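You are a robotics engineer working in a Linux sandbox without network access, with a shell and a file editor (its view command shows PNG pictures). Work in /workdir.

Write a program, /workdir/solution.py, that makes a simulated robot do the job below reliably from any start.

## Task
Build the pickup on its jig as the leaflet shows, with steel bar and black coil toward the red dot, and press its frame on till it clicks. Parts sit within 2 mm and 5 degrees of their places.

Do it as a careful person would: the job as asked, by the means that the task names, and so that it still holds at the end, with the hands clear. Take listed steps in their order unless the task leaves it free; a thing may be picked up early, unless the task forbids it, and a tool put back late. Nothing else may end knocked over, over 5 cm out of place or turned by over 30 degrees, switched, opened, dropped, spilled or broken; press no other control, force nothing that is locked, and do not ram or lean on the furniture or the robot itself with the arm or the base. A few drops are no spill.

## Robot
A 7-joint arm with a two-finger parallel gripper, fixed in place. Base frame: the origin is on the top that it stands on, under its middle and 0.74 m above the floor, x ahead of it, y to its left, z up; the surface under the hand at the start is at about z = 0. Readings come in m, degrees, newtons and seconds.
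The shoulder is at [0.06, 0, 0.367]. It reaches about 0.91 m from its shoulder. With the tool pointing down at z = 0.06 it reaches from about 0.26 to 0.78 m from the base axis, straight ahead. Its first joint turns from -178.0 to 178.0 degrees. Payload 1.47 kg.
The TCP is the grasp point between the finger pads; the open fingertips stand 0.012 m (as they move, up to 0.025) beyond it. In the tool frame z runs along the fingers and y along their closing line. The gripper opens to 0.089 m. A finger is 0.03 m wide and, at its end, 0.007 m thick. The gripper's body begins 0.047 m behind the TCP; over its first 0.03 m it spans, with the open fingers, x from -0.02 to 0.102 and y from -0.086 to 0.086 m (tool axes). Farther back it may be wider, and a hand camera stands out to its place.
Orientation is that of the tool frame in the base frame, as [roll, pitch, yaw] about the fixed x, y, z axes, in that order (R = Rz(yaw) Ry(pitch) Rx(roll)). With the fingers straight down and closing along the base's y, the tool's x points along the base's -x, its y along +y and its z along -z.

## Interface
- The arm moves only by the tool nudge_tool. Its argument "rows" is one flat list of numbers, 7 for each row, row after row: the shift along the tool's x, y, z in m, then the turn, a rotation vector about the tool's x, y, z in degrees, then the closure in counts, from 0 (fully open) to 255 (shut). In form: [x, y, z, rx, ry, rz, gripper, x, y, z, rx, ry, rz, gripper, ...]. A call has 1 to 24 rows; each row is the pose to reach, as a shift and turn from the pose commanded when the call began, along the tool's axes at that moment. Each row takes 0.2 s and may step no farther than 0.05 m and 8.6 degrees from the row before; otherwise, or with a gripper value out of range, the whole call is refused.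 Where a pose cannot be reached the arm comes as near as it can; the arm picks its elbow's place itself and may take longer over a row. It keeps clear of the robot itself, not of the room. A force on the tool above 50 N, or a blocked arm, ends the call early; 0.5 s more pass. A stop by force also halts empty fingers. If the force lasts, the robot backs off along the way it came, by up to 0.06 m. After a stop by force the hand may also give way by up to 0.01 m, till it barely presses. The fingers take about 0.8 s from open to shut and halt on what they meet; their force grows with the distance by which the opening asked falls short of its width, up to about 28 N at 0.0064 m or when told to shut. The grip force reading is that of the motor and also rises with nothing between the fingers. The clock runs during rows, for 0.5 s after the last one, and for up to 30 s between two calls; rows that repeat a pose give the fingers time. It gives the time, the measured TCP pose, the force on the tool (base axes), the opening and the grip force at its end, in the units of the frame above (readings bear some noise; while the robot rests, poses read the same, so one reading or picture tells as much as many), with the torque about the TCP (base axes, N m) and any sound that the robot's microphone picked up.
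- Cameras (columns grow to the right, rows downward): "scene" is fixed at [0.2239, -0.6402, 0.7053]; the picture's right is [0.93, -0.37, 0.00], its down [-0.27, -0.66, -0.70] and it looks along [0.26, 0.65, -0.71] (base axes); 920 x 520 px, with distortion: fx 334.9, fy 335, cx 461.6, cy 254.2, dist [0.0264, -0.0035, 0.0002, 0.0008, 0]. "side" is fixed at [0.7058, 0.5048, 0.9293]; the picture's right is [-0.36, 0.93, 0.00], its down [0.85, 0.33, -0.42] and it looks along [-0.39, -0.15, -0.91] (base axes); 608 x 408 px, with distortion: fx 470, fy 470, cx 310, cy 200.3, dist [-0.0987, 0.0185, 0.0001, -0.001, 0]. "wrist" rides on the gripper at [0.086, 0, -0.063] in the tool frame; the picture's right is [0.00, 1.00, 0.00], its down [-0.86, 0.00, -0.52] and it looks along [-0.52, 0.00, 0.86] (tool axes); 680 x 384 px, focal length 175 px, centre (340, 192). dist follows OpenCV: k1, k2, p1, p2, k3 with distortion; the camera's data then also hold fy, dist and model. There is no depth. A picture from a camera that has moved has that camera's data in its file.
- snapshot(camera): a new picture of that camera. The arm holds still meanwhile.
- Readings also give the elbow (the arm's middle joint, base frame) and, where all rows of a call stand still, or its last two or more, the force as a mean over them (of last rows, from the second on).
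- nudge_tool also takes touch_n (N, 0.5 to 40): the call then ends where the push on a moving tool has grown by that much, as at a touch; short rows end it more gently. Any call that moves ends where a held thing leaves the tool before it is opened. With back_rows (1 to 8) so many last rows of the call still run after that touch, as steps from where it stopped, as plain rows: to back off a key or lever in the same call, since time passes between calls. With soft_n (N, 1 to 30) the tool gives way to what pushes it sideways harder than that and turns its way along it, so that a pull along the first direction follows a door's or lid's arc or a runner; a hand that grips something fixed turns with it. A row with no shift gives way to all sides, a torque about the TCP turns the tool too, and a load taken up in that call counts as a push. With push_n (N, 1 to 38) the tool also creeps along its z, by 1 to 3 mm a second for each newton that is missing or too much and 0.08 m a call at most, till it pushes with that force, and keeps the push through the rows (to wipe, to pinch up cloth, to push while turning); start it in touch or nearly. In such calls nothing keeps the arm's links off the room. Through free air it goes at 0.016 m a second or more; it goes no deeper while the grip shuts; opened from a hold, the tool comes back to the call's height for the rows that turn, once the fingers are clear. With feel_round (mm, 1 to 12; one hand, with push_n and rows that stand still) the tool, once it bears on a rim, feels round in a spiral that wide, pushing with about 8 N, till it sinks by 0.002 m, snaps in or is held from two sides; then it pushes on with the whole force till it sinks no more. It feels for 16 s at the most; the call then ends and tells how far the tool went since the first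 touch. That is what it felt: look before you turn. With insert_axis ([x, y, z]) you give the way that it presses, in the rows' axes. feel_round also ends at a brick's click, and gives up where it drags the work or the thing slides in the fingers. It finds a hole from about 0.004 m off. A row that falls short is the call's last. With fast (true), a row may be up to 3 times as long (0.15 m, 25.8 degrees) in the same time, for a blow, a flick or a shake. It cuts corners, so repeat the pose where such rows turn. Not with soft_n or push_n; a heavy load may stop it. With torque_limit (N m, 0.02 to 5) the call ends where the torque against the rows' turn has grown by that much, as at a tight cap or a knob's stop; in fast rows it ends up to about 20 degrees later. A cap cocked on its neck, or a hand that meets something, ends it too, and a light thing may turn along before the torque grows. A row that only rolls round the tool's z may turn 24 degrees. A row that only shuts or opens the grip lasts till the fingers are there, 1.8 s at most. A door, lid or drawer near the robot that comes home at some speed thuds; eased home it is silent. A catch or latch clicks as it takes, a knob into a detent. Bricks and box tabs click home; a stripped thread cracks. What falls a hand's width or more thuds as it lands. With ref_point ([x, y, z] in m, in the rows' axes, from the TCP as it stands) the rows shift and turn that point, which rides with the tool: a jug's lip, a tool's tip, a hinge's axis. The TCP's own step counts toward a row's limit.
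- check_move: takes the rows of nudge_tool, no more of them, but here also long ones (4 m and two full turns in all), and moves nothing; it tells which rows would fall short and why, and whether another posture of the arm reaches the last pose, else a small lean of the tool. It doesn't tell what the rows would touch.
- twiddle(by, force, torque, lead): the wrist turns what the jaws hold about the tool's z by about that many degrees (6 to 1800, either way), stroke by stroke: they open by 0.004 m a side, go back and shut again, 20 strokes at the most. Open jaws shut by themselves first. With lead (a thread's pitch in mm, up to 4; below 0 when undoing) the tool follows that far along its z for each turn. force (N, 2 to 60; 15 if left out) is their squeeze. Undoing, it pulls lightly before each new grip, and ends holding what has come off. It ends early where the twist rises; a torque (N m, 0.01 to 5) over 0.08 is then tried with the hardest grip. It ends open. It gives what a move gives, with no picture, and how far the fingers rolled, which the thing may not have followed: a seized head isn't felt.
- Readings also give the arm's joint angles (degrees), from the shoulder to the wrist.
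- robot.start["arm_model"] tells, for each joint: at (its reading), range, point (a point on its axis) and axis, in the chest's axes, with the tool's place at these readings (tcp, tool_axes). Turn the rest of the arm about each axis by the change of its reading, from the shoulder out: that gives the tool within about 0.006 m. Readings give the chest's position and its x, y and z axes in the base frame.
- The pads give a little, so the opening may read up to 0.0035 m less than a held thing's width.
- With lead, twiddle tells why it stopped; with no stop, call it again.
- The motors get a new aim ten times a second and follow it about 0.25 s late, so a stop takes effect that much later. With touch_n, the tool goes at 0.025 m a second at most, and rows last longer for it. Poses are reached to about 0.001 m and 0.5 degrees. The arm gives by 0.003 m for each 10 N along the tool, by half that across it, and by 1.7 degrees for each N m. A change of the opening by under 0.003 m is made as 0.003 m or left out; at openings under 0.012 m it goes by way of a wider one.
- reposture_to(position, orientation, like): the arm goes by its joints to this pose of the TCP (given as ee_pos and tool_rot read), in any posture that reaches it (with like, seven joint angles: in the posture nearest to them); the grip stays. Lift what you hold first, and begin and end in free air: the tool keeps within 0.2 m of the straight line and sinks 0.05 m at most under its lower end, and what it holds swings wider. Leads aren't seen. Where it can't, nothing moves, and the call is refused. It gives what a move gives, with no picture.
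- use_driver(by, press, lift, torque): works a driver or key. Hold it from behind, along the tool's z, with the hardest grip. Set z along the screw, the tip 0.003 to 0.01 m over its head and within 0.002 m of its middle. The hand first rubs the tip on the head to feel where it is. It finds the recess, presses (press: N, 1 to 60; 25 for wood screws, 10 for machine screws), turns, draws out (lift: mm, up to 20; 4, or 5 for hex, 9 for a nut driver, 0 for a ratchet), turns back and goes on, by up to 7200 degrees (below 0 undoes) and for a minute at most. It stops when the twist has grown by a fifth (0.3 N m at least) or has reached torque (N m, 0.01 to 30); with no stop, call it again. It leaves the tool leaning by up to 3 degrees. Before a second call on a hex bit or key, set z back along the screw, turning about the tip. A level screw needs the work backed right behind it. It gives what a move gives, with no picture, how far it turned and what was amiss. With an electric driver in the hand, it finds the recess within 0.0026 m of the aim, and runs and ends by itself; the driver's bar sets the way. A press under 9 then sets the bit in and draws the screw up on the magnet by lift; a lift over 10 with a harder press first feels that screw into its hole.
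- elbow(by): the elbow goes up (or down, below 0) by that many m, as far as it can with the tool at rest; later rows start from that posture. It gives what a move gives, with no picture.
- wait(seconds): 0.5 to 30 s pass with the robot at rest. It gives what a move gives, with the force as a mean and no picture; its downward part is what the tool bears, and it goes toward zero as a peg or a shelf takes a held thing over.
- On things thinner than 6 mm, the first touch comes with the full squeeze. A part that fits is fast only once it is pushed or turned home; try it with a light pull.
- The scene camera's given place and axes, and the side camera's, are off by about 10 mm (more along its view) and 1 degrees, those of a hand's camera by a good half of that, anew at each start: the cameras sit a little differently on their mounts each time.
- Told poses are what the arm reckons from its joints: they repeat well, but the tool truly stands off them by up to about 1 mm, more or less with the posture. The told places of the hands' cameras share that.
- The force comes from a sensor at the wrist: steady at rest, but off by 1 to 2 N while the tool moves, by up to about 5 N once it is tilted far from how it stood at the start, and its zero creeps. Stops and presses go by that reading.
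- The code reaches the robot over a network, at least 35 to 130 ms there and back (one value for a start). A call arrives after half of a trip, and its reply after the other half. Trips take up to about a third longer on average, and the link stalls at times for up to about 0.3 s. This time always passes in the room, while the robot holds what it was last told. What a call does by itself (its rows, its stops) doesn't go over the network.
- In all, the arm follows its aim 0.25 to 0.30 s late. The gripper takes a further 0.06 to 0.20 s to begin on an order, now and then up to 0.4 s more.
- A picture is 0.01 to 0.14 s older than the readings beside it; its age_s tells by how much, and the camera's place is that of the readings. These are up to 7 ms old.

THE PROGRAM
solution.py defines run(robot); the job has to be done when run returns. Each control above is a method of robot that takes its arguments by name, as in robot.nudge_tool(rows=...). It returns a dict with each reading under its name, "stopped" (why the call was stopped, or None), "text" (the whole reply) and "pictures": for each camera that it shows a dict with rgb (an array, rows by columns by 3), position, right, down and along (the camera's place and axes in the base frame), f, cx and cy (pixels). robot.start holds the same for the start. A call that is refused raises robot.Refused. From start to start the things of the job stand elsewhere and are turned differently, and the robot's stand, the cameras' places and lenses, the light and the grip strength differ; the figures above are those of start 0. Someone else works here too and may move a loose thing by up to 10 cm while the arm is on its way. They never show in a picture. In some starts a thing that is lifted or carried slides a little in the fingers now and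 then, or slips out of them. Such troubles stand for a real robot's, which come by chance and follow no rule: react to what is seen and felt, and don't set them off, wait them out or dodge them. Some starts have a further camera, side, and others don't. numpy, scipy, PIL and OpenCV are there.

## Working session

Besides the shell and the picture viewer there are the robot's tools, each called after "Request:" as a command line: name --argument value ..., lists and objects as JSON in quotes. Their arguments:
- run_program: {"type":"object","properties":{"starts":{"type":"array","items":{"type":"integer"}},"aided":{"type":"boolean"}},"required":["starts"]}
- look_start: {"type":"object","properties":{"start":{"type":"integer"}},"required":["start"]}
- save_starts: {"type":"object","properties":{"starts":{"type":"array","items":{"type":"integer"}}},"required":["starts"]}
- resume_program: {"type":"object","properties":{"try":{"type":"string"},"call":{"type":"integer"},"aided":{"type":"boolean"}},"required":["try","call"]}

Start 0 reads:
t: 0.0
ee_pos: [0.2526, 0.2739, 0.2777]
tool_rot: [-180.0, 0.0, -180.0]
contact_force: [0.0, 0.0, 0.0]
wrist_torque: [0.0, 0.0, 0.0]
finger_gap: 0.0888
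gripper_force: 0.0
joint angles: [47.7, -23.2, 6.9, 148.0, 3.3, 55.1, -127.9]
elbow: [0.01, -0.0459, 0.6571]
chest position: [0.0001, 0.0, 0.3669]
chest axes: [[1.0, 0.0, 0.0], [0.0, 1.0, 0.0], [0.0, 0.0, 1.0]]
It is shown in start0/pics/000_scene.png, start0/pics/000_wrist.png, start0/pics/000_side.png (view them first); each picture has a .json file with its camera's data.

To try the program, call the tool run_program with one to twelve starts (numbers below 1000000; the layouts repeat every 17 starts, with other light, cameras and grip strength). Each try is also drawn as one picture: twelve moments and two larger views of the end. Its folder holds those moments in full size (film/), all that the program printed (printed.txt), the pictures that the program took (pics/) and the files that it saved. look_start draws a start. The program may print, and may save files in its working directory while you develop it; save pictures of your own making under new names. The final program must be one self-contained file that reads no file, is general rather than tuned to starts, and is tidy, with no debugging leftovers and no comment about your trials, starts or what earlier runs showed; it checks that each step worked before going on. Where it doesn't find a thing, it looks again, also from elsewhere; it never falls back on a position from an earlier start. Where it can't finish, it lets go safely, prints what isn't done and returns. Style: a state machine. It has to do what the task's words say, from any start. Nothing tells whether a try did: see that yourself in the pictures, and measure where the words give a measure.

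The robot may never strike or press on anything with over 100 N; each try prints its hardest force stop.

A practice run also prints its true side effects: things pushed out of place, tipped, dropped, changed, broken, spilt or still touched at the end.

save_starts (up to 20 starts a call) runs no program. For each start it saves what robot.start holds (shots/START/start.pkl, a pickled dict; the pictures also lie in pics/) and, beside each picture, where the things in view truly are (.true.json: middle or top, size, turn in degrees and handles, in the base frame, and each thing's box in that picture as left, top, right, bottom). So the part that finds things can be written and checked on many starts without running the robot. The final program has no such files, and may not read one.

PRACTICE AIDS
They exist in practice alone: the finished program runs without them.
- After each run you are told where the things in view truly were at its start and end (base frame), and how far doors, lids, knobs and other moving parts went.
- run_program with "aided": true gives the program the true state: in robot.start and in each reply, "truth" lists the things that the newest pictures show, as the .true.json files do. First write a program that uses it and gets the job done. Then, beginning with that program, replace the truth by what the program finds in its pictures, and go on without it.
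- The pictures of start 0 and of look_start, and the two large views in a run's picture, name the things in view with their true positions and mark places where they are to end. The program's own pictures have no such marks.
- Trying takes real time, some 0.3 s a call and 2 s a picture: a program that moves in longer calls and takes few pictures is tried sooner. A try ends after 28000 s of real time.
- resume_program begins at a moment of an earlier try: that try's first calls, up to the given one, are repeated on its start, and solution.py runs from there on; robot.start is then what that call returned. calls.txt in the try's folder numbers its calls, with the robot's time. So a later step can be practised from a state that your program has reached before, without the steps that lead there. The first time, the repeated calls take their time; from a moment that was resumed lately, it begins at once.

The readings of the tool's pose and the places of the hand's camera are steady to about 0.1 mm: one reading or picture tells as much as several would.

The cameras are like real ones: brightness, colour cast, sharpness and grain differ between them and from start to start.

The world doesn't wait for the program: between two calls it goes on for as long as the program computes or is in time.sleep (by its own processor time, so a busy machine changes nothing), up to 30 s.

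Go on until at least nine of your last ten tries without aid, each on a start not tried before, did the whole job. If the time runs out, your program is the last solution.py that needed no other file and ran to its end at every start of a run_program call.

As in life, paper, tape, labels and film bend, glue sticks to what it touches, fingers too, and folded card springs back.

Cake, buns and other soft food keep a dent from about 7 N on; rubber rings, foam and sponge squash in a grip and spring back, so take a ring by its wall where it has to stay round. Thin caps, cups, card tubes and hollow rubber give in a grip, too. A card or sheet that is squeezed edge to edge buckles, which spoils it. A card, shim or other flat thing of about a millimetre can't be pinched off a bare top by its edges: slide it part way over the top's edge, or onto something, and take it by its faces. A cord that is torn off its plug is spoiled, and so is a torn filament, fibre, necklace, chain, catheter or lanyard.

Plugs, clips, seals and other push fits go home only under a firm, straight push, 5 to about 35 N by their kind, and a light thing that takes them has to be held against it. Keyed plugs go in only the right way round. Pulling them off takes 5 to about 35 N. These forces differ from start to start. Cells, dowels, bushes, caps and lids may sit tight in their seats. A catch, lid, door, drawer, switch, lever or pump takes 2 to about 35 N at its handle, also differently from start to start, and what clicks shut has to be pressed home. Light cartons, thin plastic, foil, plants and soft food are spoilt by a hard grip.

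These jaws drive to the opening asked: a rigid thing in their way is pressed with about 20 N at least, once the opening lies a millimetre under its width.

```bash
cd /workdir; ls -laR . | head -50; for f in start0/pics/*.json; do echo $f; cat $f; echo; done; nproc; free -g
```

```text
.:
total 16
drwxr-xr-x  4 agent agent 4096 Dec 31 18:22 .
drwxr-xr-x 22 root  root  4096 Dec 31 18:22 ..
drwxr-xr-x  2 agent agent 4096 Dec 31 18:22 pics
drwxr-xr-x  3 agent agent 4096 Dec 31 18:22 start0

./pics:
total 8
drwxr-xr-x 2 agent agent 4096 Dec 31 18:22 .
drwxr-xr-x 4 agent agent 4096 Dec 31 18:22 ..

./start0:
total 12
drwxr-xr-x 3 agent agent 4096 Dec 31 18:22 .
drwxr-xr-x 4 agent agent 4096 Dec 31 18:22 ..
drwxr-xr-x 2 agent agent 4096 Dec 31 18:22 pics

./start0/pics:
total 1424
drwxr-xr-x 2 agent agent   4096 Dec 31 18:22 .
drwxr-xr-x 3 agent agent   4096 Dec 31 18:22 ..
-rw-r--r-- 1 agent agent    277 Jan  1  1970 000_scene.json
-rw-r--r-- 1 agent agent 675738 Jan  1  1970 000_scene.png
-rw-r--r-- 1 agent agent    275 Jan  1  1970 000_side.json
-rw-r--r-- 1 agent agent 384760 Jan  1  1970 000_side.png
-rw-r--r-- 1 agent agent    196 Jan  1  1970 000_wrist.json
-rw-r--r-- 1 agent agent 376450 Jan  1  1970 000_wrist.png
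start0/pics/000_scene.json
{"position": [0.2239, -0.6402, 0.7053], "right": [0.9281, -0.3722, 0.0], "down": [-0.2655, -0.6621, -0.7008], "along": [0.2608, 0.6504, -0.7134], "f": 334.9, "cx": 461.6, "cy": 254.2, "fy": 335.0, "dist": [0.0264, -0.0035, 0.0002, 0.0008, 0], "model": "radial", "age_s": 0.065}
start0/pics/000_side.json
{"position": [0.7058, 0.5048, 0.9293], "right": [-0.364, 0.9314, 0.0], "down": [0.8465, 0.3309, -0.4171], "along": [-0.3884, -0.1518, -0.9089], "f": 470.0, "cx": 310.0, "cy": 200.3, "fy": 470.0, "dist": [-0.0987, 0.0185, 0.0001, -0.001, 0], "model": "radial", "age_s": 0.059}
start0/pics/000_wrist.json
{"position": [0.1669, 0.273, 0.3404], "right": [-0.0006, 1.0, -0.0006], "down": [0.8557, 0.0008, 0.5176], "along": [0.5176, -0.0001, -0.8557], "f": 175.1, "cx": 340.0, "cy": 192.0, "age_s": 0.048}
2
               total        used        free      shared  buff/cache   available
Mem:               3           0           3           0           0           3
Swap:              0           0           0
```

View /workdir/start0/pics/000_scene.png

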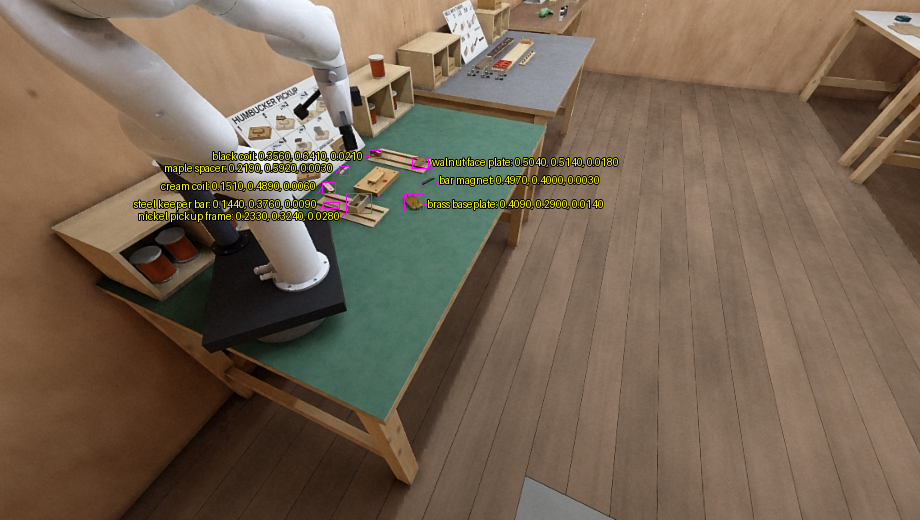

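View /workdir/start0/pics/000_wrist.png

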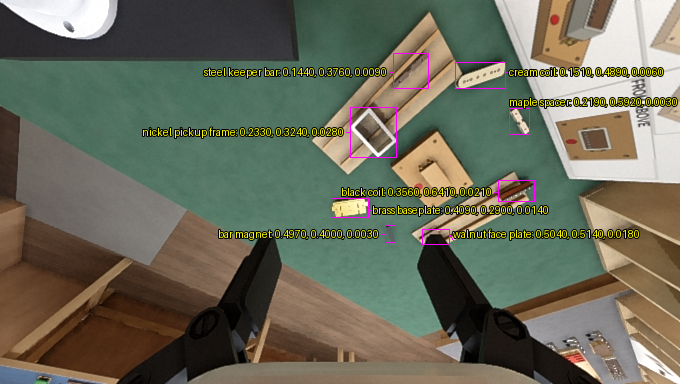

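View /workdir/start0/pics/000_side.png

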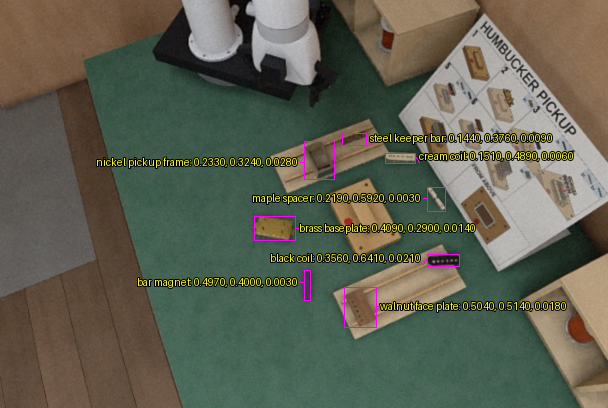

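Request:
save_starts --starts '[0,1,2,3,4,5,6,7,8,9,10,11,12,13,14,15,16]'

```text
shots/0: start.pkl, pics/000_scene.true.json, pics/000_wrist.true.json, pics/000_side.true.json
shots/1: start.pkl, pics/000_scene.true.json, pics/000_wrist.true.json, pics/000_side.true.json
shots/2: start.pkl, pics/000_scene.true.json, pics/000_wrist.true.json, pics/000_side.true.json
shots/3: start.pkl, pics/000_scene.true.json, pics/000_wrist.true.json, pics/000_side.true.json
shots/4: start.pkl, pics/000_scene.true.json, pics/000_wrist.true.json, pics/000_side.true.json
shots/5: start.pkl, pics/000_scene.true.json, pics/000_wrist.true.json, pics/000_side.true.json
shots/6: start.pkl, pics/000_scene.true.json, pics/000_wrist.true.json, pics/000_side.true.json
shots/7: start.pkl, pics/000_scene.true.json, pics/000_wrist.true.json, pics/000_side.true.json
shots/8: start.pkl, pics/000_scene.true.json, pics/000_wrist.true.json, pics/000_side.true.json
shots/9: start.pkl, pics/000_scene.true.json, pics/000_wrist.true.json, pics/000_side.true.json
shots/10: start.pkl, pics/000_scene.true.json, pics/000_wrist.true.json, pics/000_side.true.json
shots/11: start.pkl, pics/000_scene.true.json, pics/000_wrist.true.json, pics/000_side.true.json
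shots/12: start.pkl, pics/000_scene.true.json, pics/000_wrist.true.json, pics/000_side.true.json
shots/13: start.pkl, pics/000_scene.true.json, pics/000_wrist.true.json, pics/000_side.true.json
shots/14: start.pkl, pics/000_scene.true.json, pics/000_wrist.true.json, pics/000_side.true.json
shots/15: start.pkl, pics/000_scene.true.json, pics/000_wrist.true.json, pics/000_side.true.json
shots/16: start.pkl, pics/000_scene.true.json, pics/000_wrist.true.json, pics/000_side.true.json
```

```bash
cd /workdir; ls shots/0 shots/0/pics; cat shots/0/pics/000_scene.true.json; echo; python3 -c "
import pickle
d=pickle.load(open('shots/0/start.pkl','rb'))
for k,v in d.items():
    if k=='pictures':
        for c,p in v.items():
            print(c,{a:(b if a!='rgb' else b.shape) for a,b in p.items()})
    else: print(k,':',v)
"; python3 -c "import cv2,scipy,numpy,sys;print(cv2.__version__,scipy.__version__,numpy.__version__,sys.version)"; pip list 2>/dev/null
```

```text
shots/0:
pics
start.pkl

shots/0/pics:
000_scene.json
000_scene.png
000_scene.true.json
000_side.json
000_side.png
000_side.true.json
000_wrist.json
000_wrist.png
000_wrist.true.json
{"time_s": 0.0, "things": [{"name": "brass baseplate", "centre": [0.409, 0.29, 0.014], "size": [0.087, 0.042, 0.027], "yaw": 100.0, "tilt": 0, "foot_top_z": [0.0, 0.027], "box": [404, 194, 423, 211]}, {"name": "bar magnet", "centre": [0.497, 0.4, 0.003], "size": [0.058, 0.01, 0.006], "yaw": -156.0, "tilt": 0, "foot_top_z": [0.0, 0.006], "box": [421, 177, 435, 185]}, {"name": "steel keeper bar", "centre": [0.144, 0.376, 0.009], "size": [0.058, 0.007, 0.006], "yaw": -47.0, "tilt": 0, "foot_top_z": [0.006, 0.012], "box": [323, 202, 339, 208]}, {"name": "maple spacer", "centre": [0.219, 0.592, 0.003], "size": [0.058, 0.007, 0.006], "yaw":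 49.0, "tilt": 0, "foot_top_z": [0.0, 0.006], "box": [339, 166, 349, 175]}, {"name": "black coil", "centre": [0.356, 0.641, 0.021], "size": [0.064, 0.018, 0.015], "yaw": -63.0, "tilt": 31, "foot_top_z": [0.005, 0.038], "box": [369, 150, 381, 157]}, {"name": "cream coil", "centre": [0.151, 0.489, 0.006], "size": [0.064, 0.018, 0.011], "yaw": -72.0, "tilt": 0, "foot_top_z": [0.0, 0.011], "box": [322, 182, 335, 193]}, {"name": "walnut face plate", "centre": [0.504, 0.514, 0.018], "size": [0.068, 0.037, 0.003], "yaw": 45.0, "tilt": 0, "foot_top_z": [0.016, 0.019], "box": [412, 157, 428, 168]}, {"name": "nickel pickup frame", "centre": [0.233, 0.324, 0.028], "size": [0.073, 0.042, 0.024], "yaw": 45.0, "tilt": 0, "foot_top_z": [0.016, 0.04], "box": [346, 193, 371, 213]}]}
stopped : None
text : t: 0.0
ee_pos: [0.2526, 0.2739, 0.2777]
tool_rot: [-180.0, 0.0, -180.0]
contact_force: [0.0, 0.0, 0.0]
wrist_torque: [0.0, 0.0, 0.0]
finger_gap: 0.0888
gripper_force: 0.0
joint angles: [47.7, -23.2, 6.9, 148.0, 3.3, 55.1, -127.9]
elbow: [0.01, -0.0459, 0.6571]
chest position: [0.0001, 0.0, 0.3669]
chest axes: [[1.0, 0.0, 0.0], [0.0, 1.0, 0.0], [0.0, 0.0, 1.0]]
t : 0.0
ee_pos : [0.2526, 0.2739, 0.2777]
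tool_rot : [-180.0, 0.0, -180.0]
contact_force : [0.0, 0.0, 0.0]
wrist_torque : [0.0, 0.0, 0.0]
finger_gap : 0.0888
gripper_force : 0.0
joint angles : [47.7, -23.2, 6.9, 148.0, 3.3, 55.1, -127.9]
elbow : [0.01, -0.0459, 0.6571]
chest position : [0.0001, 0.0, 0.3669]
chest axes : [[1.0, 0.0, 0.0], [0.0, 1.0, 0.0], [0.0, 0.0, 1.0]]
scene {'position': array([ 0.2239, -0.6402,  0.7053]), 'right': array([ 0.9281, -0.3722,  0.    ]), 'down': array([-0.2655, -0.6621, -0.7008]), 'along': array([ 0.2608,  0.6504, -0.7134]), 'f': 334.9, 'cx': 461.6, 'cy': 254.2, 'fy': 335.0, 'dist': array([ 0.0264, -0.0035,  0.0002,  0.0008,  0.    ]), 'model': 'radial', 'age_s': 0.065, 'rgb': (520, 920, 3)}
wrist {'position': array([0.1669, 0.273 , 0.3404]), 'right': array([-6.e-04,  1.e+00, -6.e-04]), 'down': array([8.557e-01, 8.000e-04, 5.176e-01]), 'along': array([ 5.176e-01, -1.000e-04, -8.557e-01]), 'f': 175.1, 'cx': 340.0, 'cy': 192.0, 'age_s': 0.048, 'rgb': (384, 680, 3)}
side {'position': array([0.7058, 0.5048, 0.9293]), 'right': array([-0.364 ,  0.9314,  0.    ]), 'down': array([ 0.8465,  0.3309, -0.4171]), 'along': array([-0.3884, -0.1518, -0.9089]), 'f': 470.0, 'cx': 310.0, 'cy': 200.3, 'fy': 470.0, 'dist': array([-0.0987,  0.0185,  0.0001, -0.001 ,  0.    ]), 'model': 'radial', 'age_s': 0.059, 'rgb': (408, 608, 3)}
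arm_model : {'at': [47.65, -23.2, 6.92, 147.96, 3.32, 55.12, -127.87], 'range': [[-175.0, 175.0], [-116.0, 118.0], [-175.0, 175.0], [-3.0, 181.0], [-175.0, 175.0], [-95.0, 178.0], [-175.0, 175.0]], 'point': [[0.06, 0.0, 0.0], [0.06, 0.0, 0.0], [-0.0177, -0.0853, 0.2693], [0.0099, -0.0456, 0.2899], [0.206, 0.2138, 0.1576], [0.206, 0.2138, 0.1576], [0.2527, 0.2738, 0.0606]], 'axis': [[0.0, 0.0, 1.0], [-0.7391, 0.6736, 0.0], [-0.2653, -0.2911, 0.9192], [-0.8083, 0.5869, -0.0474], [0.5038, 0.6476, -0.5717], [-0.7893, 0.614, 0.0001], [0.0001, 0.0002, -1.0]], 'slides': [False, False, False, False, False, False, False], 'tcp': [0.2527, 0.2739, -0.0892], 'tool_axes': [[-1.0, 0.0002, -0.0001], [0.0002, 1.0, 0.0002], [0.0001, 0.0002, -1.0]]}
4.12.0 1.16.1 2.3.5 3.13.15 (main, Aug  5 2026, 12:25:43) [GCC 15.3.0]
```

```bash
cd /workdir; cat > tab.py <<'E'
import pickle,json,sys,os
import numpy as np
for s in sorted(int(x) for x in os.listdir('shots')):
    d=pickle.load(open(f'shots/{s}/start.pkl','rb'))
    print('==',s,d['ee_pos'],d['tool_rot'],d['joint angles'],list(d['pictures']), d['chest position'], round(d['pictures']['wrist']['f'],1), d['pictures']['wrist']['rgb'].shape)
    th={}
    for c in d['pictures']:
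        for t in json.load(open(f'shots/{s}/pics/000_{c}.true.json'))['things']:
            th[t['name']]=t
    for n,t in sorted(th.items()):
        print('   ',n.ljust(22),t['centre'],t['size'],t['yaw'],t['tilt'],t['foot_top_z'])
E
python3 tab.py
```

```text
== 0 [0.2526, 0.2739, 0.2777] [-180.0, 0.0, -180.0] [47.7, -23.2, 6.9, 148.0, 3.3, 55.1, -127.9] ['scene', 'wrist', 'side'] [0.0001, 0.0, 0.3669] 175.1 (384, 680, 3)
    bar magnet             [0.497, 0.4, 0.003] [0.058, 0.01, 0.006] -156.0 0 [0.0, 0.006]
    black coil             [0.356, 0.641, 0.021] [0.064, 0.018, 0.015] -63.0 31 [0.005, 0.038]
    brass baseplate        [0.409, 0.29, 0.014] [0.087, 0.042, 0.027] 100.0 0 [0.0, 0.027]
    cream coil             [0.151, 0.489, 0.006] [0.064, 0.018, 0.011] -72.0 0 [0.0, 0.011]
    maple spacer           [0.219, 0.592, 0.003] [0.058, 0.007, 0.006] 49.0 0 [0.0, 0.006]
    nickel pickup frame    [0.233, 0.324, 0.028] [0.073, 0.042, 0.024] 45.0 0 [0.016, 0.04]
    steel keeper bar       [0.144, 0.376, 0.009] [0.058, 0.007, 0.006] -47.0 0 [0.006, 0.012]
    walnut face plate      [0.504, 0.514, 0.018] [0.068, 0.037, 0.003] 45.0 0 [0.016, 0.019]
== 1 [0.29, 0.3292, 0.2862] [-180.0, 0.0, -180.0] [49.1, -10.3, 5.8, 135.0, 1.2, 55.2, -125.9] ['scene', 'wrist', 'side'] [0.0, -0.0, 0.3671] 175.1 (384, 680, 3)
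    bar magnet             [0.254, 0.126, 0.003] [0.058, 0.01, 0.006] -100.0 0 [0.0, 0.006]
    black coil             [0.59, 0.026, 0.007] [0.064, 0.018, 0.015] 109.0 0 [0.0, 0.015]
    brass baseplate        [0.262, -0.056, 0.014] [0.087, 0.042, 0.027] -145.0 0 [0.0, 0.027]
    copper wire spool      [-0.05, 0.372, 0.052] [0.064, 0.064, 0.08] 0.0 0 [0.012, 0.092]
    cream coil             [0.366, -0.003, 0.006] [0.064, 0.018, 0.011] 110.0 0 [0.0, 0.011]
    leaflet                [0.3, 0.367, 0.133] [0.42, 0.193, 0.265] -7.0 0 [0.0, 0.265]
    maple spacer           [0.549, 0.181, 0.018] [0.058, 0.007, 0.006] 130.0 25 [0.006, 0.03]
    nickel pickup frame    [0.191, 0.175, 0.028] [0.073, 0.042, 0.024] -55.0 0 [0.016, 0.04]
    steel keeper bar       [0.31, 0.163, 0.003] [0.058, 0.007, 0.006] -179.0 0 [0.0, 0.006]
    walnut face plate      [0.52, 0.007, 0.018] [0.068, 0.037, 0.003] 0.0 0 [0.016, 0.019]
== 2 [0.4464, 0.0031, 0.3207] [-179.9, 0.0, -179.9] [80.0, -46.1, -64.5, 130.9, -41.9, 77.4, -144.5] ['scene', 'wrist', 'side'] [0.0, -0.0001, 0.3668] 175.1 (384, 680, 3)
    bar magnet             [0.585, -0.055, 0.003] [0.058, 0.01, 0.006] -11.0 0 [0.0, 0.006]
    black coil             [0.58, 0.151, 0.018] [0.064, 0.018, 0.015] 104.0 24 [0.005, 0.032]
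    brass baseplate        [0.495, -0.053, 0.014] [0.087, 0.042, 0.027] -2.0 0 [0.0, 0.027]
    cream coil             [0.324, 0.263, 0.006] [0.064, 0.018, 0.011] 2.0 0 [0.0, 0.011]
    maple spacer           [0.718, 0.074, 0.003] [0.058, 0.007, 0.006] -86.0 0 [0.0, 0.006]
    nickel pickup frame    [0.316, 0.147, 0.025] [0.073, 0.042, 0.024] 119.0 22 [0.0, 0.05]
    steel keeper bar       [0.414, 0.022, 0.003] [0.058, 0.007, 0.006] -130.0 0 [0.0, 0.006]
    walnut face plate      [0.62, 0.007, 0.018] [0.068, 0.037, 0.003] 0.0 0 [0.016, 0.019]
== 3 [0.4807, 0.1116, 0.3517] [-180.0, 0.0, -180.0] [97.8, -30.3, -70.6, 119.4, -29.7, 73.9, -141.1] ['scene', 'wrist', 'side'] [-0.0001, 0.0001, 0.3669] 175.1 (384, 680, 3)
    bar magnet             [0.538, -0.009, 0.003] [0.058, 0.01, 0.006] 174.0 0 [0.0, 0.006]
    black coil             [0.698, 0.05, 0.007] [0.064, 0.018, 0.015] 139.0 0 [0.0, 0.015]
    brass baseplate        [0.466, -0.089, 0.014] [0.087, 0.042, 0.027] 49.0 0 [0.0, 0.027]
    cream coil             [0.585, 0.243, 0.006] [0.064, 0.018, 0.011] -19.0 0 [0.0, 0.011]
    leaflet                [0.431, 0.4, 0.133] [0.42, 0.193, 0.265] -2.0 0 [0.0, 0.265]
    maple spacer           [0.675, -0.044, 0.003] [0.058, 0.007, 0.006] -89.0 0 [0.0, 0.006]
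    nickel pickup frame    [0.323, -0.078, 0.012] [0.073, 0.042, 0.024] -122.0 0 [0.0, 0.024]
    steel keeper bar       [0.433, 0.223, 0.003] [0.058, 0.007, 0.006] 154.0 0 [0.0, 0.006]
    walnut face plate      [0.62, 0.007, 0.018] [0.068, 0.037, 0.003] 0.0 0 [0.016, 0.019]
== 4 [0.3324, 0.333, 0.2865] [180.0, 0.0, 180.0] [44.7, -4.8, 5.9, 129.3, 0.6, 55.5, -129.8] ['scene', 'wrist', 'side'] [0.0001, 0.0001, 0.3671] 175.1 (384, 680, 3)
    bar magnet             [0.333, 0.176, 0.003] [0.058, 0.01, 0.006] 164.0 0 [0.0, 0.006]
    black coil             [0.334, -0.047, 0.007] [0.064, 0.018, 0.015] 114.0 0 [0.0, 0.015]
    brass baseplate        [0.431, 0.214, 0.014] [0.087, 0.042, 0.027] 159.0 0 [0.0, 0.027]
    copper wire spool      [0.0, 0.372, 0.052] [0.064, 0.064, 0.08] 0.0 0 [0.012, 0.092]
    cream coil             [0.241, 0.003, 0.018] [0.064, 0.018, 0.011] -58.0 19 [0.005, 0.032]
    leaflet                [0.386, 0.384, 0.133] [0.42, 0.193, 0.265] -4.0 0 [0.0, 0.265]
    maple spacer           [0.659, 0.087, 0.003] [0.058, 0.007, 0.006] 64.0 0 [0.0, 0.006]
    nickel pickup frame    [0.462, -0.037, 0.012] [0.073, 0.042, 0.024] 109.0 0 [0.0, 0.024]
    steel keeper bar       [0.236, 0.084, 0.01] [0.058, 0.007, 0.006] 82.0 90 [0.006, 0.013]
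    walnut face plate      [0.57, 0.007, 0.018] [0.068, 0.037, 0.003] 0.0 0 [0.016, 0.019]
== 5 [0.3378, -0.3391, 0.2541] [180.0, 0.0, -180.0] [-50.3, -0.5, -0.3, 130.4, 0.0, 50.1, 129.3] ['scene', 'wrist', 'side'] [0.0002, -0.0001, 0.3671] 175.1 (384, 680, 3)
    bar magnet             [0.299, -0.008, 0.015] [0.058, 0.01, 0.006] -50.0 23 [0.0, 0.029]
    black coil             [0.267, -0.244, 0.007] [0.064, 0.018, 0.015] -80.0 0 [0.0, 0.015]
    brass baseplate        [0.229, -0.092, 0.02] [0.087, 0.042, 0.027] 112.0 9 [-0.001, 0.04]
    cream coil             [0.183, -0.213, 0.006] [0.064, 0.018, 0.011] 117.0 0 [0.0, 0.011]
    maple spacer           [0.574, -0.133, 0.003] [0.058, 0.007, 0.006] 151.0 0 [0.0, 0.006]
    nickel pickup frame    [0.4, -0.006, 0.012] [0.073, 0.042, 0.024] -23.0 0 [0.0, 0.024]
    steel keeper bar       [0.437, -0.226, 0.009] [0.058, 0.007, 0.006] 13.0 90 [0.0, 0.018]
    walnut face plate      [0.408, -0.327, 0.018] [0.068, 0.037, 0.003] -45.0 0 [0.016, 0.019]
== 6 [0.4626, -0.0111, 0.2886] [-179.9, 0.0, -179.9] [75.2, -32.5, -69.2, 132.5, -33.9, 64.6, -154.6] ['scene', 'wrist', 'side'] [-0.0001, -0.0001, 0.3671] 175.1 (384, 680, 3)
    bar magnet             [0.531, 0.163, 0.014] [0.058, 0.01, 0.006] 17.0 23 [0.0, 0.028]
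    black coil             [0.658, 0.231, 0.007] [0.064, 0.018, 0.015] 161.0 0 [0.0, 0.015]
    brass baseplate        [0.273, 0.105, 0.02] [0.087, 0.042, 0.027] -170.0 9 [0.0, 0.041]
    cream coil             [0.382, 0.289, 0.006] [0.064, 0.018, 0.011] 72.0 0 [0.0, 0.011]
    maple spacer           [0.463, 0.278, 0.003] [0.058, 0.007, 0.006] -118.0 0 [0.0, 0.006]
    nickel pickup frame    [0.462, 0.044, 0.012] [0.073, 0.042, 0.024] 95.0 0 [0.0, 0.024]
    steel keeper bar       [0.545, 0.237, 0.019] [0.058, 0.007, 0.006] 74.0 0 [0.016, 0.022]
    walnut face plate      [0.57, 0.107, 0.018] [0.068, 0.037, 0.003] 0.0 0 [0.016, 0.019]
== 7 [0.4301, 0.1118, 0.3222] [179.9, 0.1, -179.9] [91.9, -40.6, -62.8, 131.5, -37.1, 73.6, -132.1] ['scene', 'wrist', 'side'] [-0.0001, 0.0001, 0.3669] 175.1 (384, 680, 3)
    bar magnet             [0.607, 0.008, 0.003] [0.058, 0.01, 0.006] 89.0 0 [0.0, 0.006]
    black coil             [0.609, 0.199, 0.01] [0.064, 0.018, 0.015] 92.0 22 [0.0, 0.02]
    brass baseplate        [0.362, -0.114, 0.014] [0.087, 0.042, 0.027] -172.0 0 [0.0, 0.027]
    cream coil             [0.402, 0.192, 0.009] [0.064, 0.018, 0.011] 172.0 6 [0.0, 0.018]
    leaflet                [0.468, 0.39, 0.133] [0.42, 0.193, 0.265] 2.0 0 [0.0, 0.265]
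    maple spacer           [0.747, 0.154, 0.003] [0.058, 0.007, 0.006] 127.0 0 [0.0, 0.006]
    nickel pickup frame    [0.5, -0.082, 0.012] [0.073, 0.042, 0.024] 155.0 0 [0.0, 0.024]
    steel keeper bar       [0.511, 0.236, 0.003] [0.058, 0.007, 0.006] 10.0 0 [0.0, 0.006]
    walnut face plate      [0.67, 0.007, 0.018] [0.068, 0.037, 0.003] 0.0 0 [0.016, 0.019]
== 8 [0.4684, -0.2266, 0.2884] [180.0, 0.0, 180.0] [-51.2, 2.1, 22.4, 121.3, -0.9, 56.8, 151.6] ['scene', 'wrist', 'side'] [0.0, 0.0001, 0.367] 175.1 (384, 680, 3)
    bar magnet             [0.342, 0.066, 0.003] [0.058, 0.01, 0.006] -167.0 0 [0.0, 0.006]
    black coil             [0.601, 0.01, 0.007] [0.064, 0.018, 0.015] 144.0 0 [0.0, 0.015]
    brass baseplate        [0.324, -0.07, 0.014] [0.087, 0.042, 0.027] 53.0 0 [0.0, 0.027]
    cream coil             [0.264, 0.269, 0.006] [0.064, 0.018, 0.011] 10.0 0 [0.0, 0.011]
    maple spacer           [0.487, 0.164, 0.017] [0.058, 0.007, 0.006] 165.0 23 [0.002, 0.031]
    nickel pickup frame    [0.446, 0.021, 0.012] [0.073, 0.042, 0.024] -77.0 0 [0.0, 0.024]
    steel keeper bar       [0.393, 0.24, 0.003] [0.058, 0.007, 0.006] 12.0 0 [0.0, 0.006]
    walnut face plate      [0.52, 0.057, 0.018] [0.068, 0.037, 0.003] 0.0 0 [0.016, 0.019]
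== 9 [0.3159, 0.3772, 0.3357] [-180.0, 0.1, -179.9] [48.9, -2.9, 6.8, 118.7, 0.3, 64.1, -124.5] ['scene', 'wrist', 'side'] [0.0, -0.0001, 0.367] 175.1 (384, 680, 3)
    bar magnet             [0.362, -0.041, 0.003] [0.058, 0.01, 0.006] 159.0 0 [0.0, 0.006]
    black coil             [0.344, 0.262, 0.007] [0.064, 0.018, 0.015] 61.0 0 [0.0, 0.015]
    brass baseplate        [0.262, 0.071, 0.017] [0.087, 0.042, 0.027] 167.0 4 [0.0, 0.034]
    copper wire spool      [-0.08, 0.434, 0.22] [0.064, 0.064, 0.08] 0.0 0 [0.18, 0.26]
    cream coil             [0.346, 0.062, 0.006] [0.064, 0.018, 0.011] 106.0 0 [0.0, 0.011]
    leaflet                [0.367, 0.437, 0.133] [0.42, 0.193, 0.265] 6.0 0 [0.0, 0.265]
    maple spacer           [0.429, 0.249, 0.003] [0.058, 0.007, 0.006] -110.0 0 [0.0, 0.006]
    nickel pickup frame    [0.46, -0.008, 0.012] [0.073, 0.042, 0.024] -24.0 0 [0.0, 0.024]
    steel keeper bar       [0.261, 0.189, 0.003] [0.058, 0.007, 0.006] -120.0 0 [0.0, 0.006]
    walnut face plate      [0.52, 0.057, 0.018] [0.068, 0.037, 0.003] 0.0 0 [0.016, 0.019]
== 10 [0.2482, 0.2718, 0.3341] [180.0, 0.0, 180.0] [47.9, -27.8, 6.5, 141.8, 3.3, 65.9, -127.7] ['scene', 'wrist', 'side'] [-0.0, -0.0001, 0.3668] 175.1 (384, 680, 3)
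    bar magnet             [0.582, 0.526, 0.006] [0.058, 0.01, 0.006] -17.0 11 [0.0, 0.013]
    black coil             [0.27, 0.571, 0.007] [0.064, 0.018, 0.015] -106.0 0 [0.0, 0.015]
    brass baseplate        [0.254, 0.359, 0.018] [0.087, 0.042, 0.027] 119.0 10 [-0.002, 0.038]
    cream coil             [0.243, 0.484, 0.006] [0.064, 0.018, 0.011] -101.0 0 [0.0, 0.011]
    maple spacer           [0.322, 0.602, 0.003] [0.058, 0.007, 0.006] 147.0 0 [0.0, 0.006]
    nickel pickup frame    [0.407, 0.29, 0.012] [0.073, 0.042, 0.024] 84.0 0 [0.0, 0.024]
    steel keeper bar       [0.352, 0.392, 0.003] [0.058, 0.007, 0.006] -114.0 0 [0.0, 0.006]
    walnut face plate      [0.504, 0.514, 0.018] [0.068, 0.037, 0.003] 45.0 0 [0.016, 0.019]
== 11 [0.3447, -0.2041, 0.3282] [-180.0, 0.1, -179.9] [-52.7, -24.1, 15.3, 139.4, 6.9, 64.1, 138.2] ['scene', 'wrist', 'side'] [-0.0, 0.0001, 0.3668] 175.1 (384, 680, 3)
    bar magnet             [0.585, -0.106, 0.003] [0.058, 0.01, 0.006] 130.0 0 [0.0, 0.006]
    black coil             [0.47, 0.137, 0.007] [0.064, 0.018, 0.015] 83.0 0 [0.0, 0.015]
    brass baseplate        [0.408, -0.11, 0.014] [0.087, 0.042, 0.027] 163.0 0 [0.0, 0.027]
    cream coil             [0.272, -0.137, 0.006] [0.064, 0.018, 0.011] 63.0 0 [0.0, 0.011]
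    maple spacer           [0.705, -0.085, 0.003] [0.058, 0.007, 0.006] -138.0 0 [0.0, 0.006]
    nickel pickup frame    [0.383, 0.129, 0.012] [0.073, 0.042, 0.024] -167.0 0 [0.0, 0.024]
    steel keeper bar       [0.32, 0.21, 0.003] [0.058, 0.007, 0.006] 161.0 0 [0.0, 0.006]
    walnut face plate      [0.62, -0.043, 0.018] [0.068, 0.037, 0.003] 0.0 0 [0.016, 0.019]
== 12 [0.3243, 0.251, 0.2476] [180.0, 0.0, -179.9] [38.4, -13.8, 5.1, 145.4, 1.6, 48.4, -137.8] ['scene', 'wrist', 'side'] [0.0, -0.0, 0.3669] 175.1 (384, 680, 3)
    bar magnet             [0.444, 0.179, 0.003] [0.058, 0.01, 0.006] 71.0 0 [0.0, 0.006]
    black coil             [0.62, 0.063, 0.017] [0.064, 0.018, 0.015] -173.0 17 [0.0, 0.033]
    brass baseplate        [0.404, -0.101, 0.014] [0.087, 0.042, 0.027] 61.0 0 [0.0, 0.027]
    copper wire spool      [0.0, 0.322, 0.052] [0.064, 0.064, 0.08] 0.0 0 [0.012, 0.092]
    cream coil             [0.507, 0.178, 0.006] [0.064, 0.018, 0.011] -82.0 0 [0.0, 0.011]
    leaflet                [0.435, 0.338, 0.133] [0.42, 0.193, 0.265] 0.0 0 [0.0, 0.265]
    maple spacer           [0.638, 0.193, 0.003] [0.058, 0.007, 0.006] -18.0 0 [0.0, 0.006]
    nickel pickup frame    [0.239, 0.028, 0.028] [0.073, 0.042, 0.024] 13.0 0 [0.016, 0.04]
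    steel keeper bar       [0.245, -0.113, 0.003] [0.058, 0.007, 0.006] 155.0 0 [0.0, 0.006]
    walnut face plate      [0.57, -0.043, 0.018] [0.068, 0.037, 0.003] 0.0 0 [0.016, 0.019]
== 13 [0.4623, 0.0139, 0.2986] [-180.0, 0.0, 180.0] [71.2, -25.9, -63.3, 132.2, -26.1, 62.7, -156.9] ['scene', 'wrist', 'side'] [-0.0001, 0.0, 0.3668] 175.1 (384, 680, 3)
    bar magnet             [0.511, -0.192, 0.003] [0.058, 0.01, 0.006] 49.0 0 [0.0, 0.006]
    black coil             [0.537, -0.376, 0.009] [0.064, 0.018, 0.015] 32.0 90 [0.0, 0.018]
    brass baseplate        [0.175, -0.294, 0.014] [0.087, 0.042, 0.027] 100.0 0 [0.0, 0.027]
    copper wire spool      [0.263, 0.263, 0.052] [0.064, 0.064, 0.08] -45.0 0 [0.012, 0.092]
    cream coil             [0.322, -0.348, 0.006] [0.064, 0.018, 0.011] 117.0 0 [0.0, 0.011]
    leaflet                [0.606, -0.044, 0.133] [0.42, 0.193, 0.265] -46.0 0 [0.0, 0.265]
    maple spacer           [0.426, -0.442, 0.009] [0.058, 0.007, 0.006] 36.0 0 [0.006, 0.012]
    nickel pickup frame    [0.381, -0.045, 0.015] [0.073, 0.042, 0.024] -165.0 5 [0.0, 0.031]
    steel keeper bar       [0.186, -0.128, 0.015] [0.058, 0.007, 0.006] 9.0 17 [0.006, 0.024]
    walnut face plate      [0.408, -0.398, 0.018] [0.068, 0.037, 0.003] -45.0 0 [0.016, 0.019]
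== 14 [0.4544, 0.0871, 0.3488] [-180.0, 0.0, 180.0] [93.1, -41.3, -64.5, 124.8, -37.4, 78.8, -136.0] ['scene', 'wrist', 'side'] [-0.0001, 0.0003, 0.3669] 175.1 (384, 680, 3)
    bar magnet             [0.485, 0.301, 0.003] [0.058, 0.01, 0.006] 143.0 0 [0.0, 0.006]
    black coil             [0.62, 0.132, 0.015] [0.064, 0.018, 0.015] 77.0 90 [0.006, 0.024]
    brass baseplate        [0.452, -0.112, 0.014] [0.087, 0.042, 0.027] 102.0 0 [0.0, 0.027]
    cream coil             [0.375, 0.163, 0.016] [0.064, 0.018, 0.011] -166.0 19 [0.0, 0.032]
    leaflet                [0.466, 0.456, 0.133] [0.42, 0.193, 0.265] -2.0 0 [0.0, 0.265]
    maple spacer           [0.721, 0.098, 0.01] [0.058, 0.007, 0.006] -120.0 41 [0.0, 0.02]
    nickel pickup frame    [0.548, 0.0, 0.012] [0.073, 0.042, 0.024] 129.0 0 [0.0, 0.024]
    steel keeper bar       [0.475, 0.003, 0.003] [0.058, 0.007, 0.006] -130.0 0 [0.0, 0.006]
    walnut face plate      [0.67, 0.057, 0.018] [0.068, 0.037, 0.003] 0.0 0 [0.016, 0.019]
== 15 [0.4603, 0.2695, 0.2601] [-179.9, 0.0, -179.8] [10.1, 7.5, 24.6, 120.2, -4.0, 53.1, -143.3] ['scene', 'wrist', 'side'] [0.0001, 0.0, 0.3669] 175.1 (384, 680, 3)
    bar magnet             [0.549, 0.003, 0.005] [0.058, 0.01, 0.006] -65.0 90 [0.0, 0.01]
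    black coil             [0.682, 0.021, 0.007] [0.064, 0.018, 0.015] 96.0 0 [0.0, 0.015]
    brass baseplate        [0.455, -0.183, 0.014] [0.087, 0.042, 0.027] -63.0 0 [0.0, 0.027]
    copper wire spool      [0.02, 0.334, 0.22] [0.064, 0.064, 0.08] 0.0 0 [0.18, 0.26]
    cream coil             [0.275, 0.088, 0.022] [0.064, 0.018, 0.011] 149.0 0 [0.016, 0.027]
    leaflet                [0.412, 0.3, 0.133] [0.42, 0.193, 0.265] 4.0 0 [0.0, 0.265]
    maple spacer           [0.523, -0.086, 0.003] [0.058, 0.007, 0.006] -89.0 0 [0.0, 0.006]
    nickel pickup frame    [0.53, 0.134, 0.015] [0.073, 0.042, 0.024] -157.0 4 [0.0, 0.03]
    steel keeper bar       [0.386, 0.16, 0.003] [0.058, 0.007, 0.006] 2.0 0 [0.0, 0.006]
    walnut face plate      [0.62, -0.043, 0.018] [0.068, 0.037, 0.003] 0.0 0 [0.016, 0.019]
== 16 [0.2671, 0.3666, 0.3267] [179.9, 0.1, -179.9] [54.2, -9.2, 6.0, 126.9, 1.0, 62.1, -120.4] ['scene', 'wrist', 'side'] [0.0, 0.0, 0.367] 175.1 (384, 680, 3)
    bar magnet             [0.467, 0.048, 0.003] [0.058, 0.01, 0.006] 86.0 0 [0.0, 0.006]
    black coil             [0.636, 0.055, 0.007] [0.064, 0.018, 0.015] 148.0 0 [0.0, 0.015]
    brass baseplate        [0.387, 0.192, 0.02] [0.087, 0.042, 0.027] 86.0 11 [0.003, 0.038]
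    copper wire spool      [-0.06, 0.472, 0.052] [0.064, 0.064, 0.08] 0.0 0 [0.012, 0.092]
    cream coil             [0.657, 0.126, 0.009] [0.064, 0.018, 0.011] 124.0 10 [-0.001, 0.019]
    leaflet                [0.507, 0.5, 0.133] [0.42, 0.193, 0.265] -3.0 0 [0.0, 0.265]
    maple spacer           [0.604, 0.311, 0.003] [0.058, 0.007, 0.006] 70.0 0 [0.0, 0.006]
    nickel pickup frame    [0.381, 0.027, 0.012] [0.073, 0.042, 0.024] 144.0 0 [0.0, 0.024]
    steel keeper bar       [0.553, 0.324, 0.003] [0.058, 0.007, 0.006] -82.0 0 [0.0, 0.006]
    walnut face plate      [0.721, 0.107, 0.018] [0.068, 0.037, 0.003] 0.0 0 [0.016, 0.019]
```

```bash
cd /workdir; mkdir -p v; cat > mont.py <<'E'
import pickle,cv2,numpy as np,sys
def load(s): return pickle.load(open(f'shots/{s}/start.pkl','rb'))
for cam in ['side','wrist']:
  for k,ss in enumerate([range(0,6),range(6,12),range(12,17)]):
    ims=[]
    for s in ss:
        im=load(s)['pictures'][cam]['rgb'][...,::-1].copy()
        cv2.putText(im,str(s),(5,25),0,0.9,(0,255,255),2)
        ims.append(im)
    while len(ims)<6: ims.append(ims[0]*0)
    h=max(i.shape[0] for i in ims); w=max(i.shape[1] for i in ims)
    ims=[cv2.copyMakeBorder(i,0,h-i.shape[0],0,w-i.shape[1],0) for i in ims]
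    cv2.imwrite(f'v/m_{cam}{k}.png',np.vstack([np.hstack(ims[:3]),np.hstack(ims[3:])]))
E
python3 mont.py
```

```text
(no output)
```

View /workdir/v/m_side0.png

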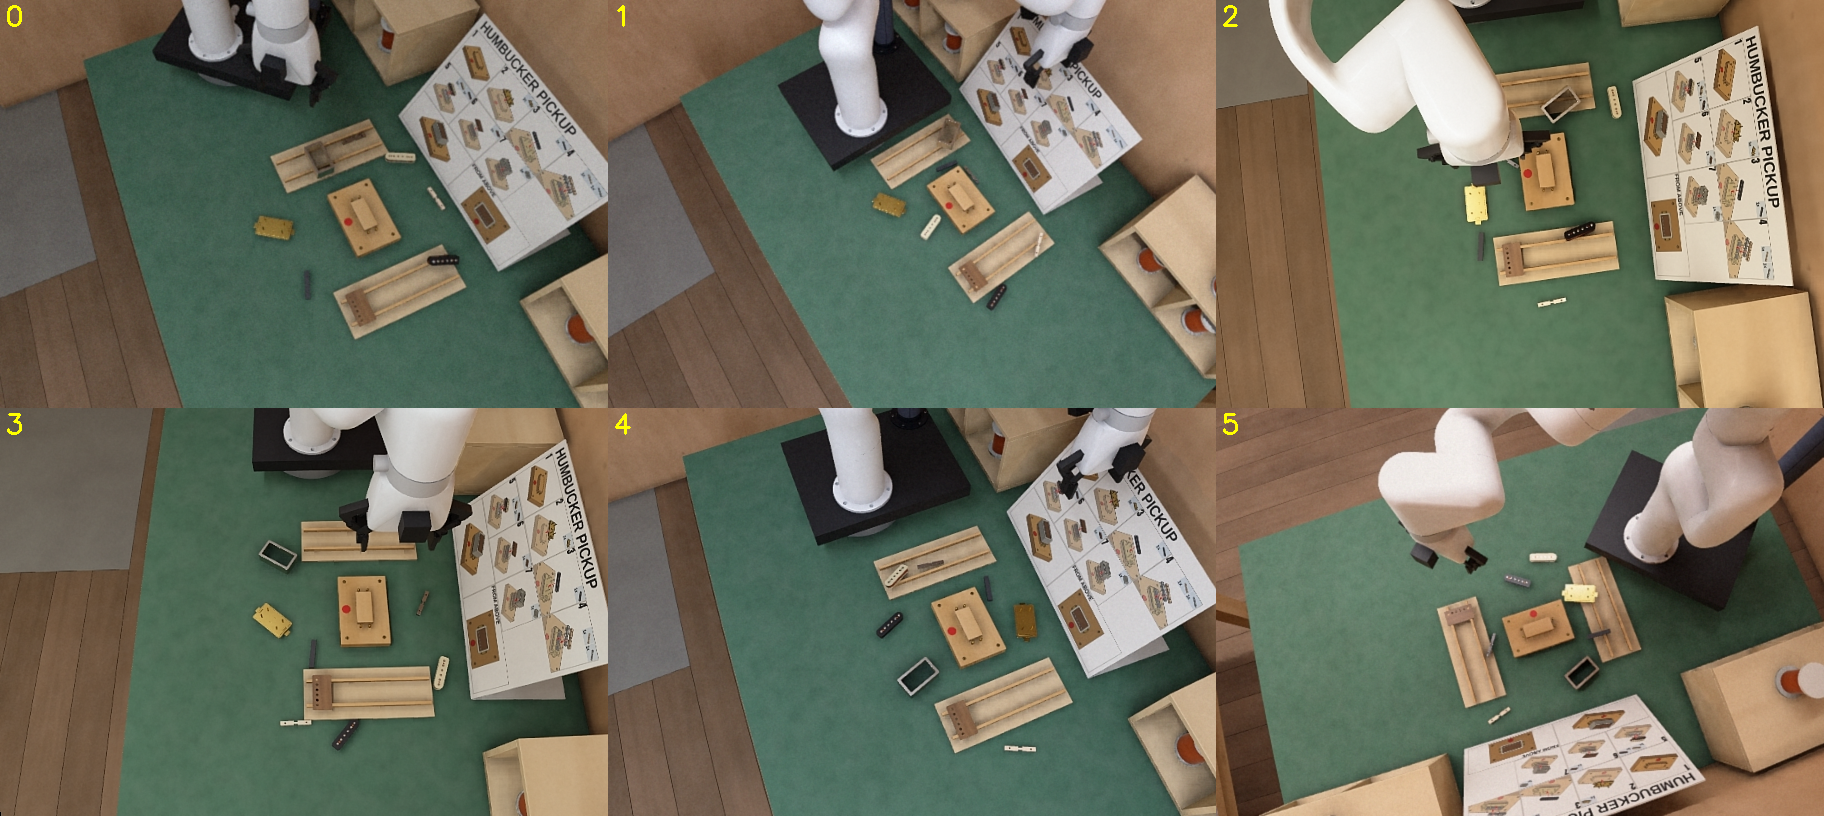

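View /workdir/v/m_wrist0.png

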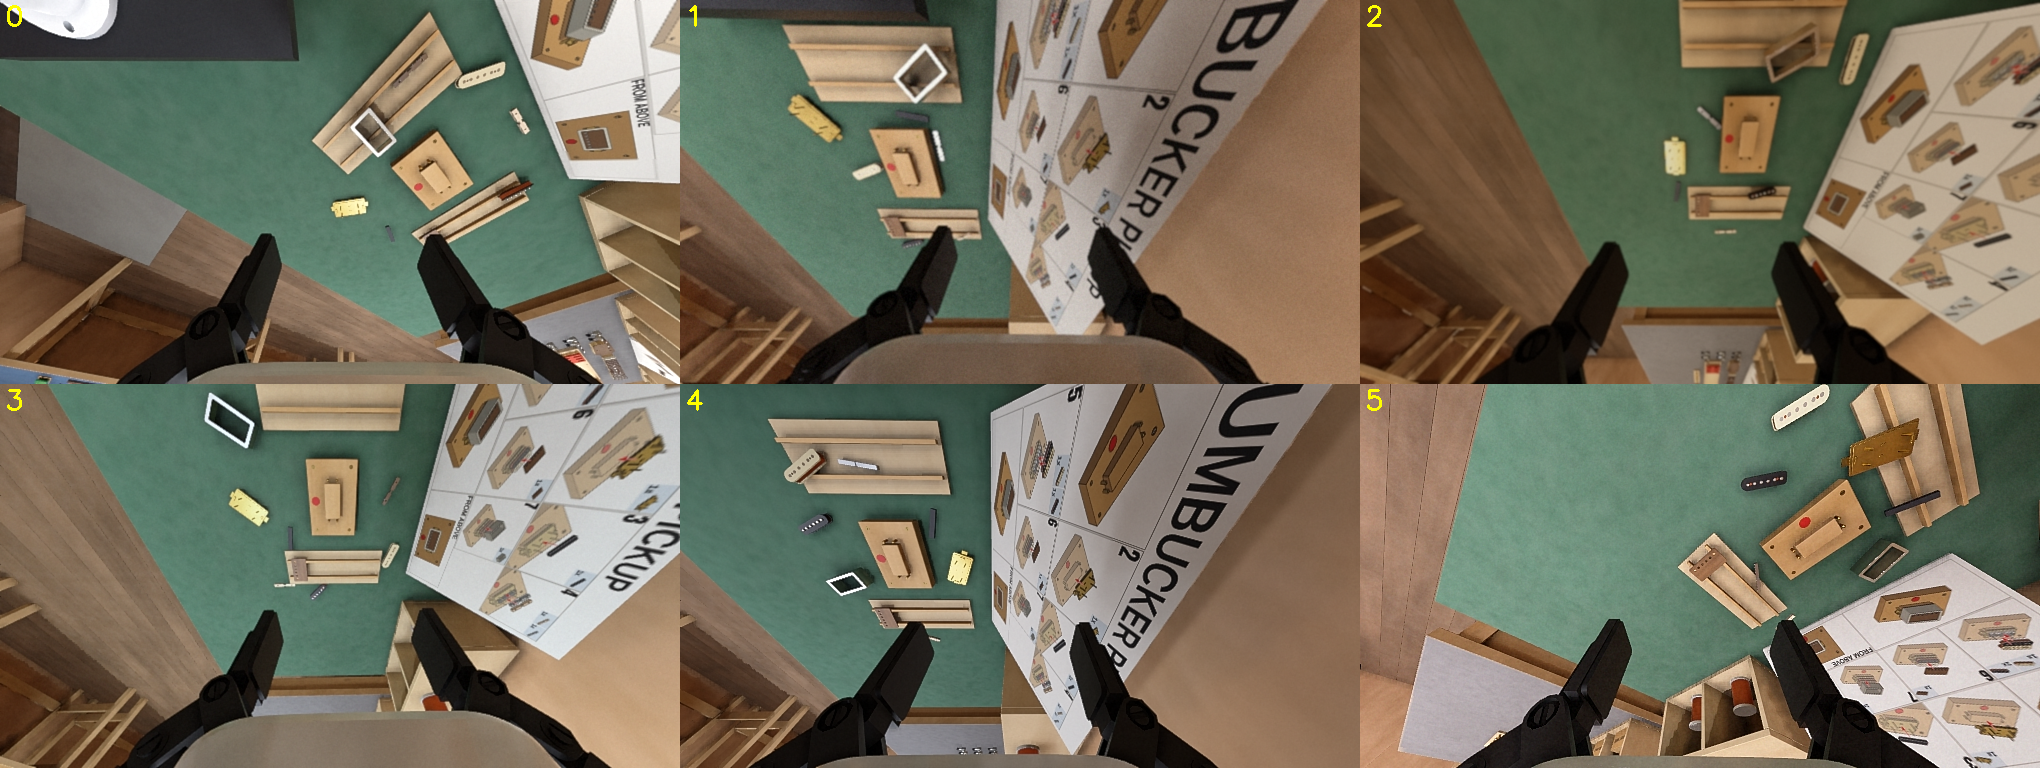

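```bash
cd /workdir; cat > lib0.py <<'E'
import numpy as np, pickle, cv2, time
from scipy.spatial.transform import Rotation as Rot
def R_of(r): return Rot.from_euler('xyz', r['tool_rot'], degrees=True).as_matrix()
def down(yaw):
    # yaw: heading of the tool's x axis
    c,s=np.cos(np.radians(yaw)),np.sin(np.radians(yaw))
    return np.array([[c,s,0],[s,-c,0],[0,0,-1.]])
CAM_T=np.array([0.086,0,-0.063])
CAM_R=np.array([[0,1,0],[-0.8557,0,-0.5176],[-0.5176,0,0.8557]]).T
class Arm:
    def __init__(s,robot):
        s.r=robot; s.last=robot.start; s.g=0; s.n=0
        s.p=np.array(s.last['ee_pos']); s.R=R_of(s.last)
    def rows(s,p,R,g,step=0.045,ang=8.0):
        d=s.R.T@(np.array(p)-s.p); w=Rot.from_matrix(s.R.T@R).as_rotvec(degrees=True)
        n=int(max(1,np.ceil(np.linalg.norm(d)/step),np.ceil(np.linalg.norm(w)/ang)))
        return [[*(d*k/n),*(w*k/n),g] for k in range(1,n+1)]
    def go(s,p,R=None,g=None,step=0.045,**kw):
        R=s.R if R is None else R
        if g is not None: s.g=g
        while True:
            rows=s.rows(p,R,s.g,step); part=rows[:24]
            s.last=s.r.nudge_tool(rows=[float(x) for r in part for x in r],**kw)
            if s.last['stopped']:
                print('STOP',s.last['text']); s.p=np.array(s.last['ee_pos']); s.R=R_of(s.last); return False
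            s.p=s.p+s.R@np.array(part[-1][:3]); s.R=s.R@Rot.from_rotvec(part[-1][3:6],degrees=True).as_matrix()
            if len(rows)<=24: break
        e=np.array(s.last['ee_pos'])-s.p
        if np.linalg.norm(e)>0.003:
            print('ERR',e,s.last['text']); s.p=np.array(s.last['ee_pos']); s.R=R_of(s.last)
        return True
    def snap(s,name,cam='wrist'):
        r=s.r.snapshot(camera=cam)
        pic=r['pictures'][cam]
        pic={k:pic[k] for k in pic}
        pickle.dump(dict(pic=pic,read={k:v for k,v in r.items() if k!='pictures'}),open(name+'.pkl','wb'))
        return r
    def look(s,campos,along,right):
        a=np.array(along,float); a/=np.linalg.norm(a); r=np.array(right,float); r-=a*(a@r); r/=np.linalg.norm(r)
        Rc=np.array([r,np.cross(a,r),a]).T
        R=Rc@CAM_R.T; R=Rot.from_matrix(R).as_matrix()
        return np.array(campos)-R@CAM_T,R
E
cat lib0.py > solution.py; cat >> solution.py <<'E'
def run(robot):
    a=Arm(robot)
    print(robot.start.get('truth'))
    t=time.time()
    a.go([0.43,0.12,0.33],down(-90))
    print(time.time()-t, a.last['text'], list(a.last['pictures']))
    # leaflet face
    n=np.array([0,-0.88,0.47]); up=np.array([0,0.47,0.88]); c=np.array([0.431,0.37,0.133])
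    for k,(u,v,d) in enumerate([(0,0.05,0.25),(-0.13,0.08,0.16),(0,0.08,0.16),(0.13,0.08,0.16),(0.13,0.0,0.16),(0,0.0,0.16),(-0.13,0.0,0.16)]):
        p,R=a.look(c+np.array([u,0,0])+v*up+d*n,-n+np.array([0,0,-0.25]),[-1,0,0])
        print(p,R[:,2],R[:,0])
        p,R=a.look(c+np.array([u,0,0])+v*up+d*n,-n+np.array([0,0,-0.25]),[1,0,0])
        print(p,R[:,2],R[:,0])
    print(robot.check_move(rows=[0,0,0,0,0,90,0]))
    r=a.snap('a0'); print(r['text'], r.keys())
E
```

```text
(no output)
```

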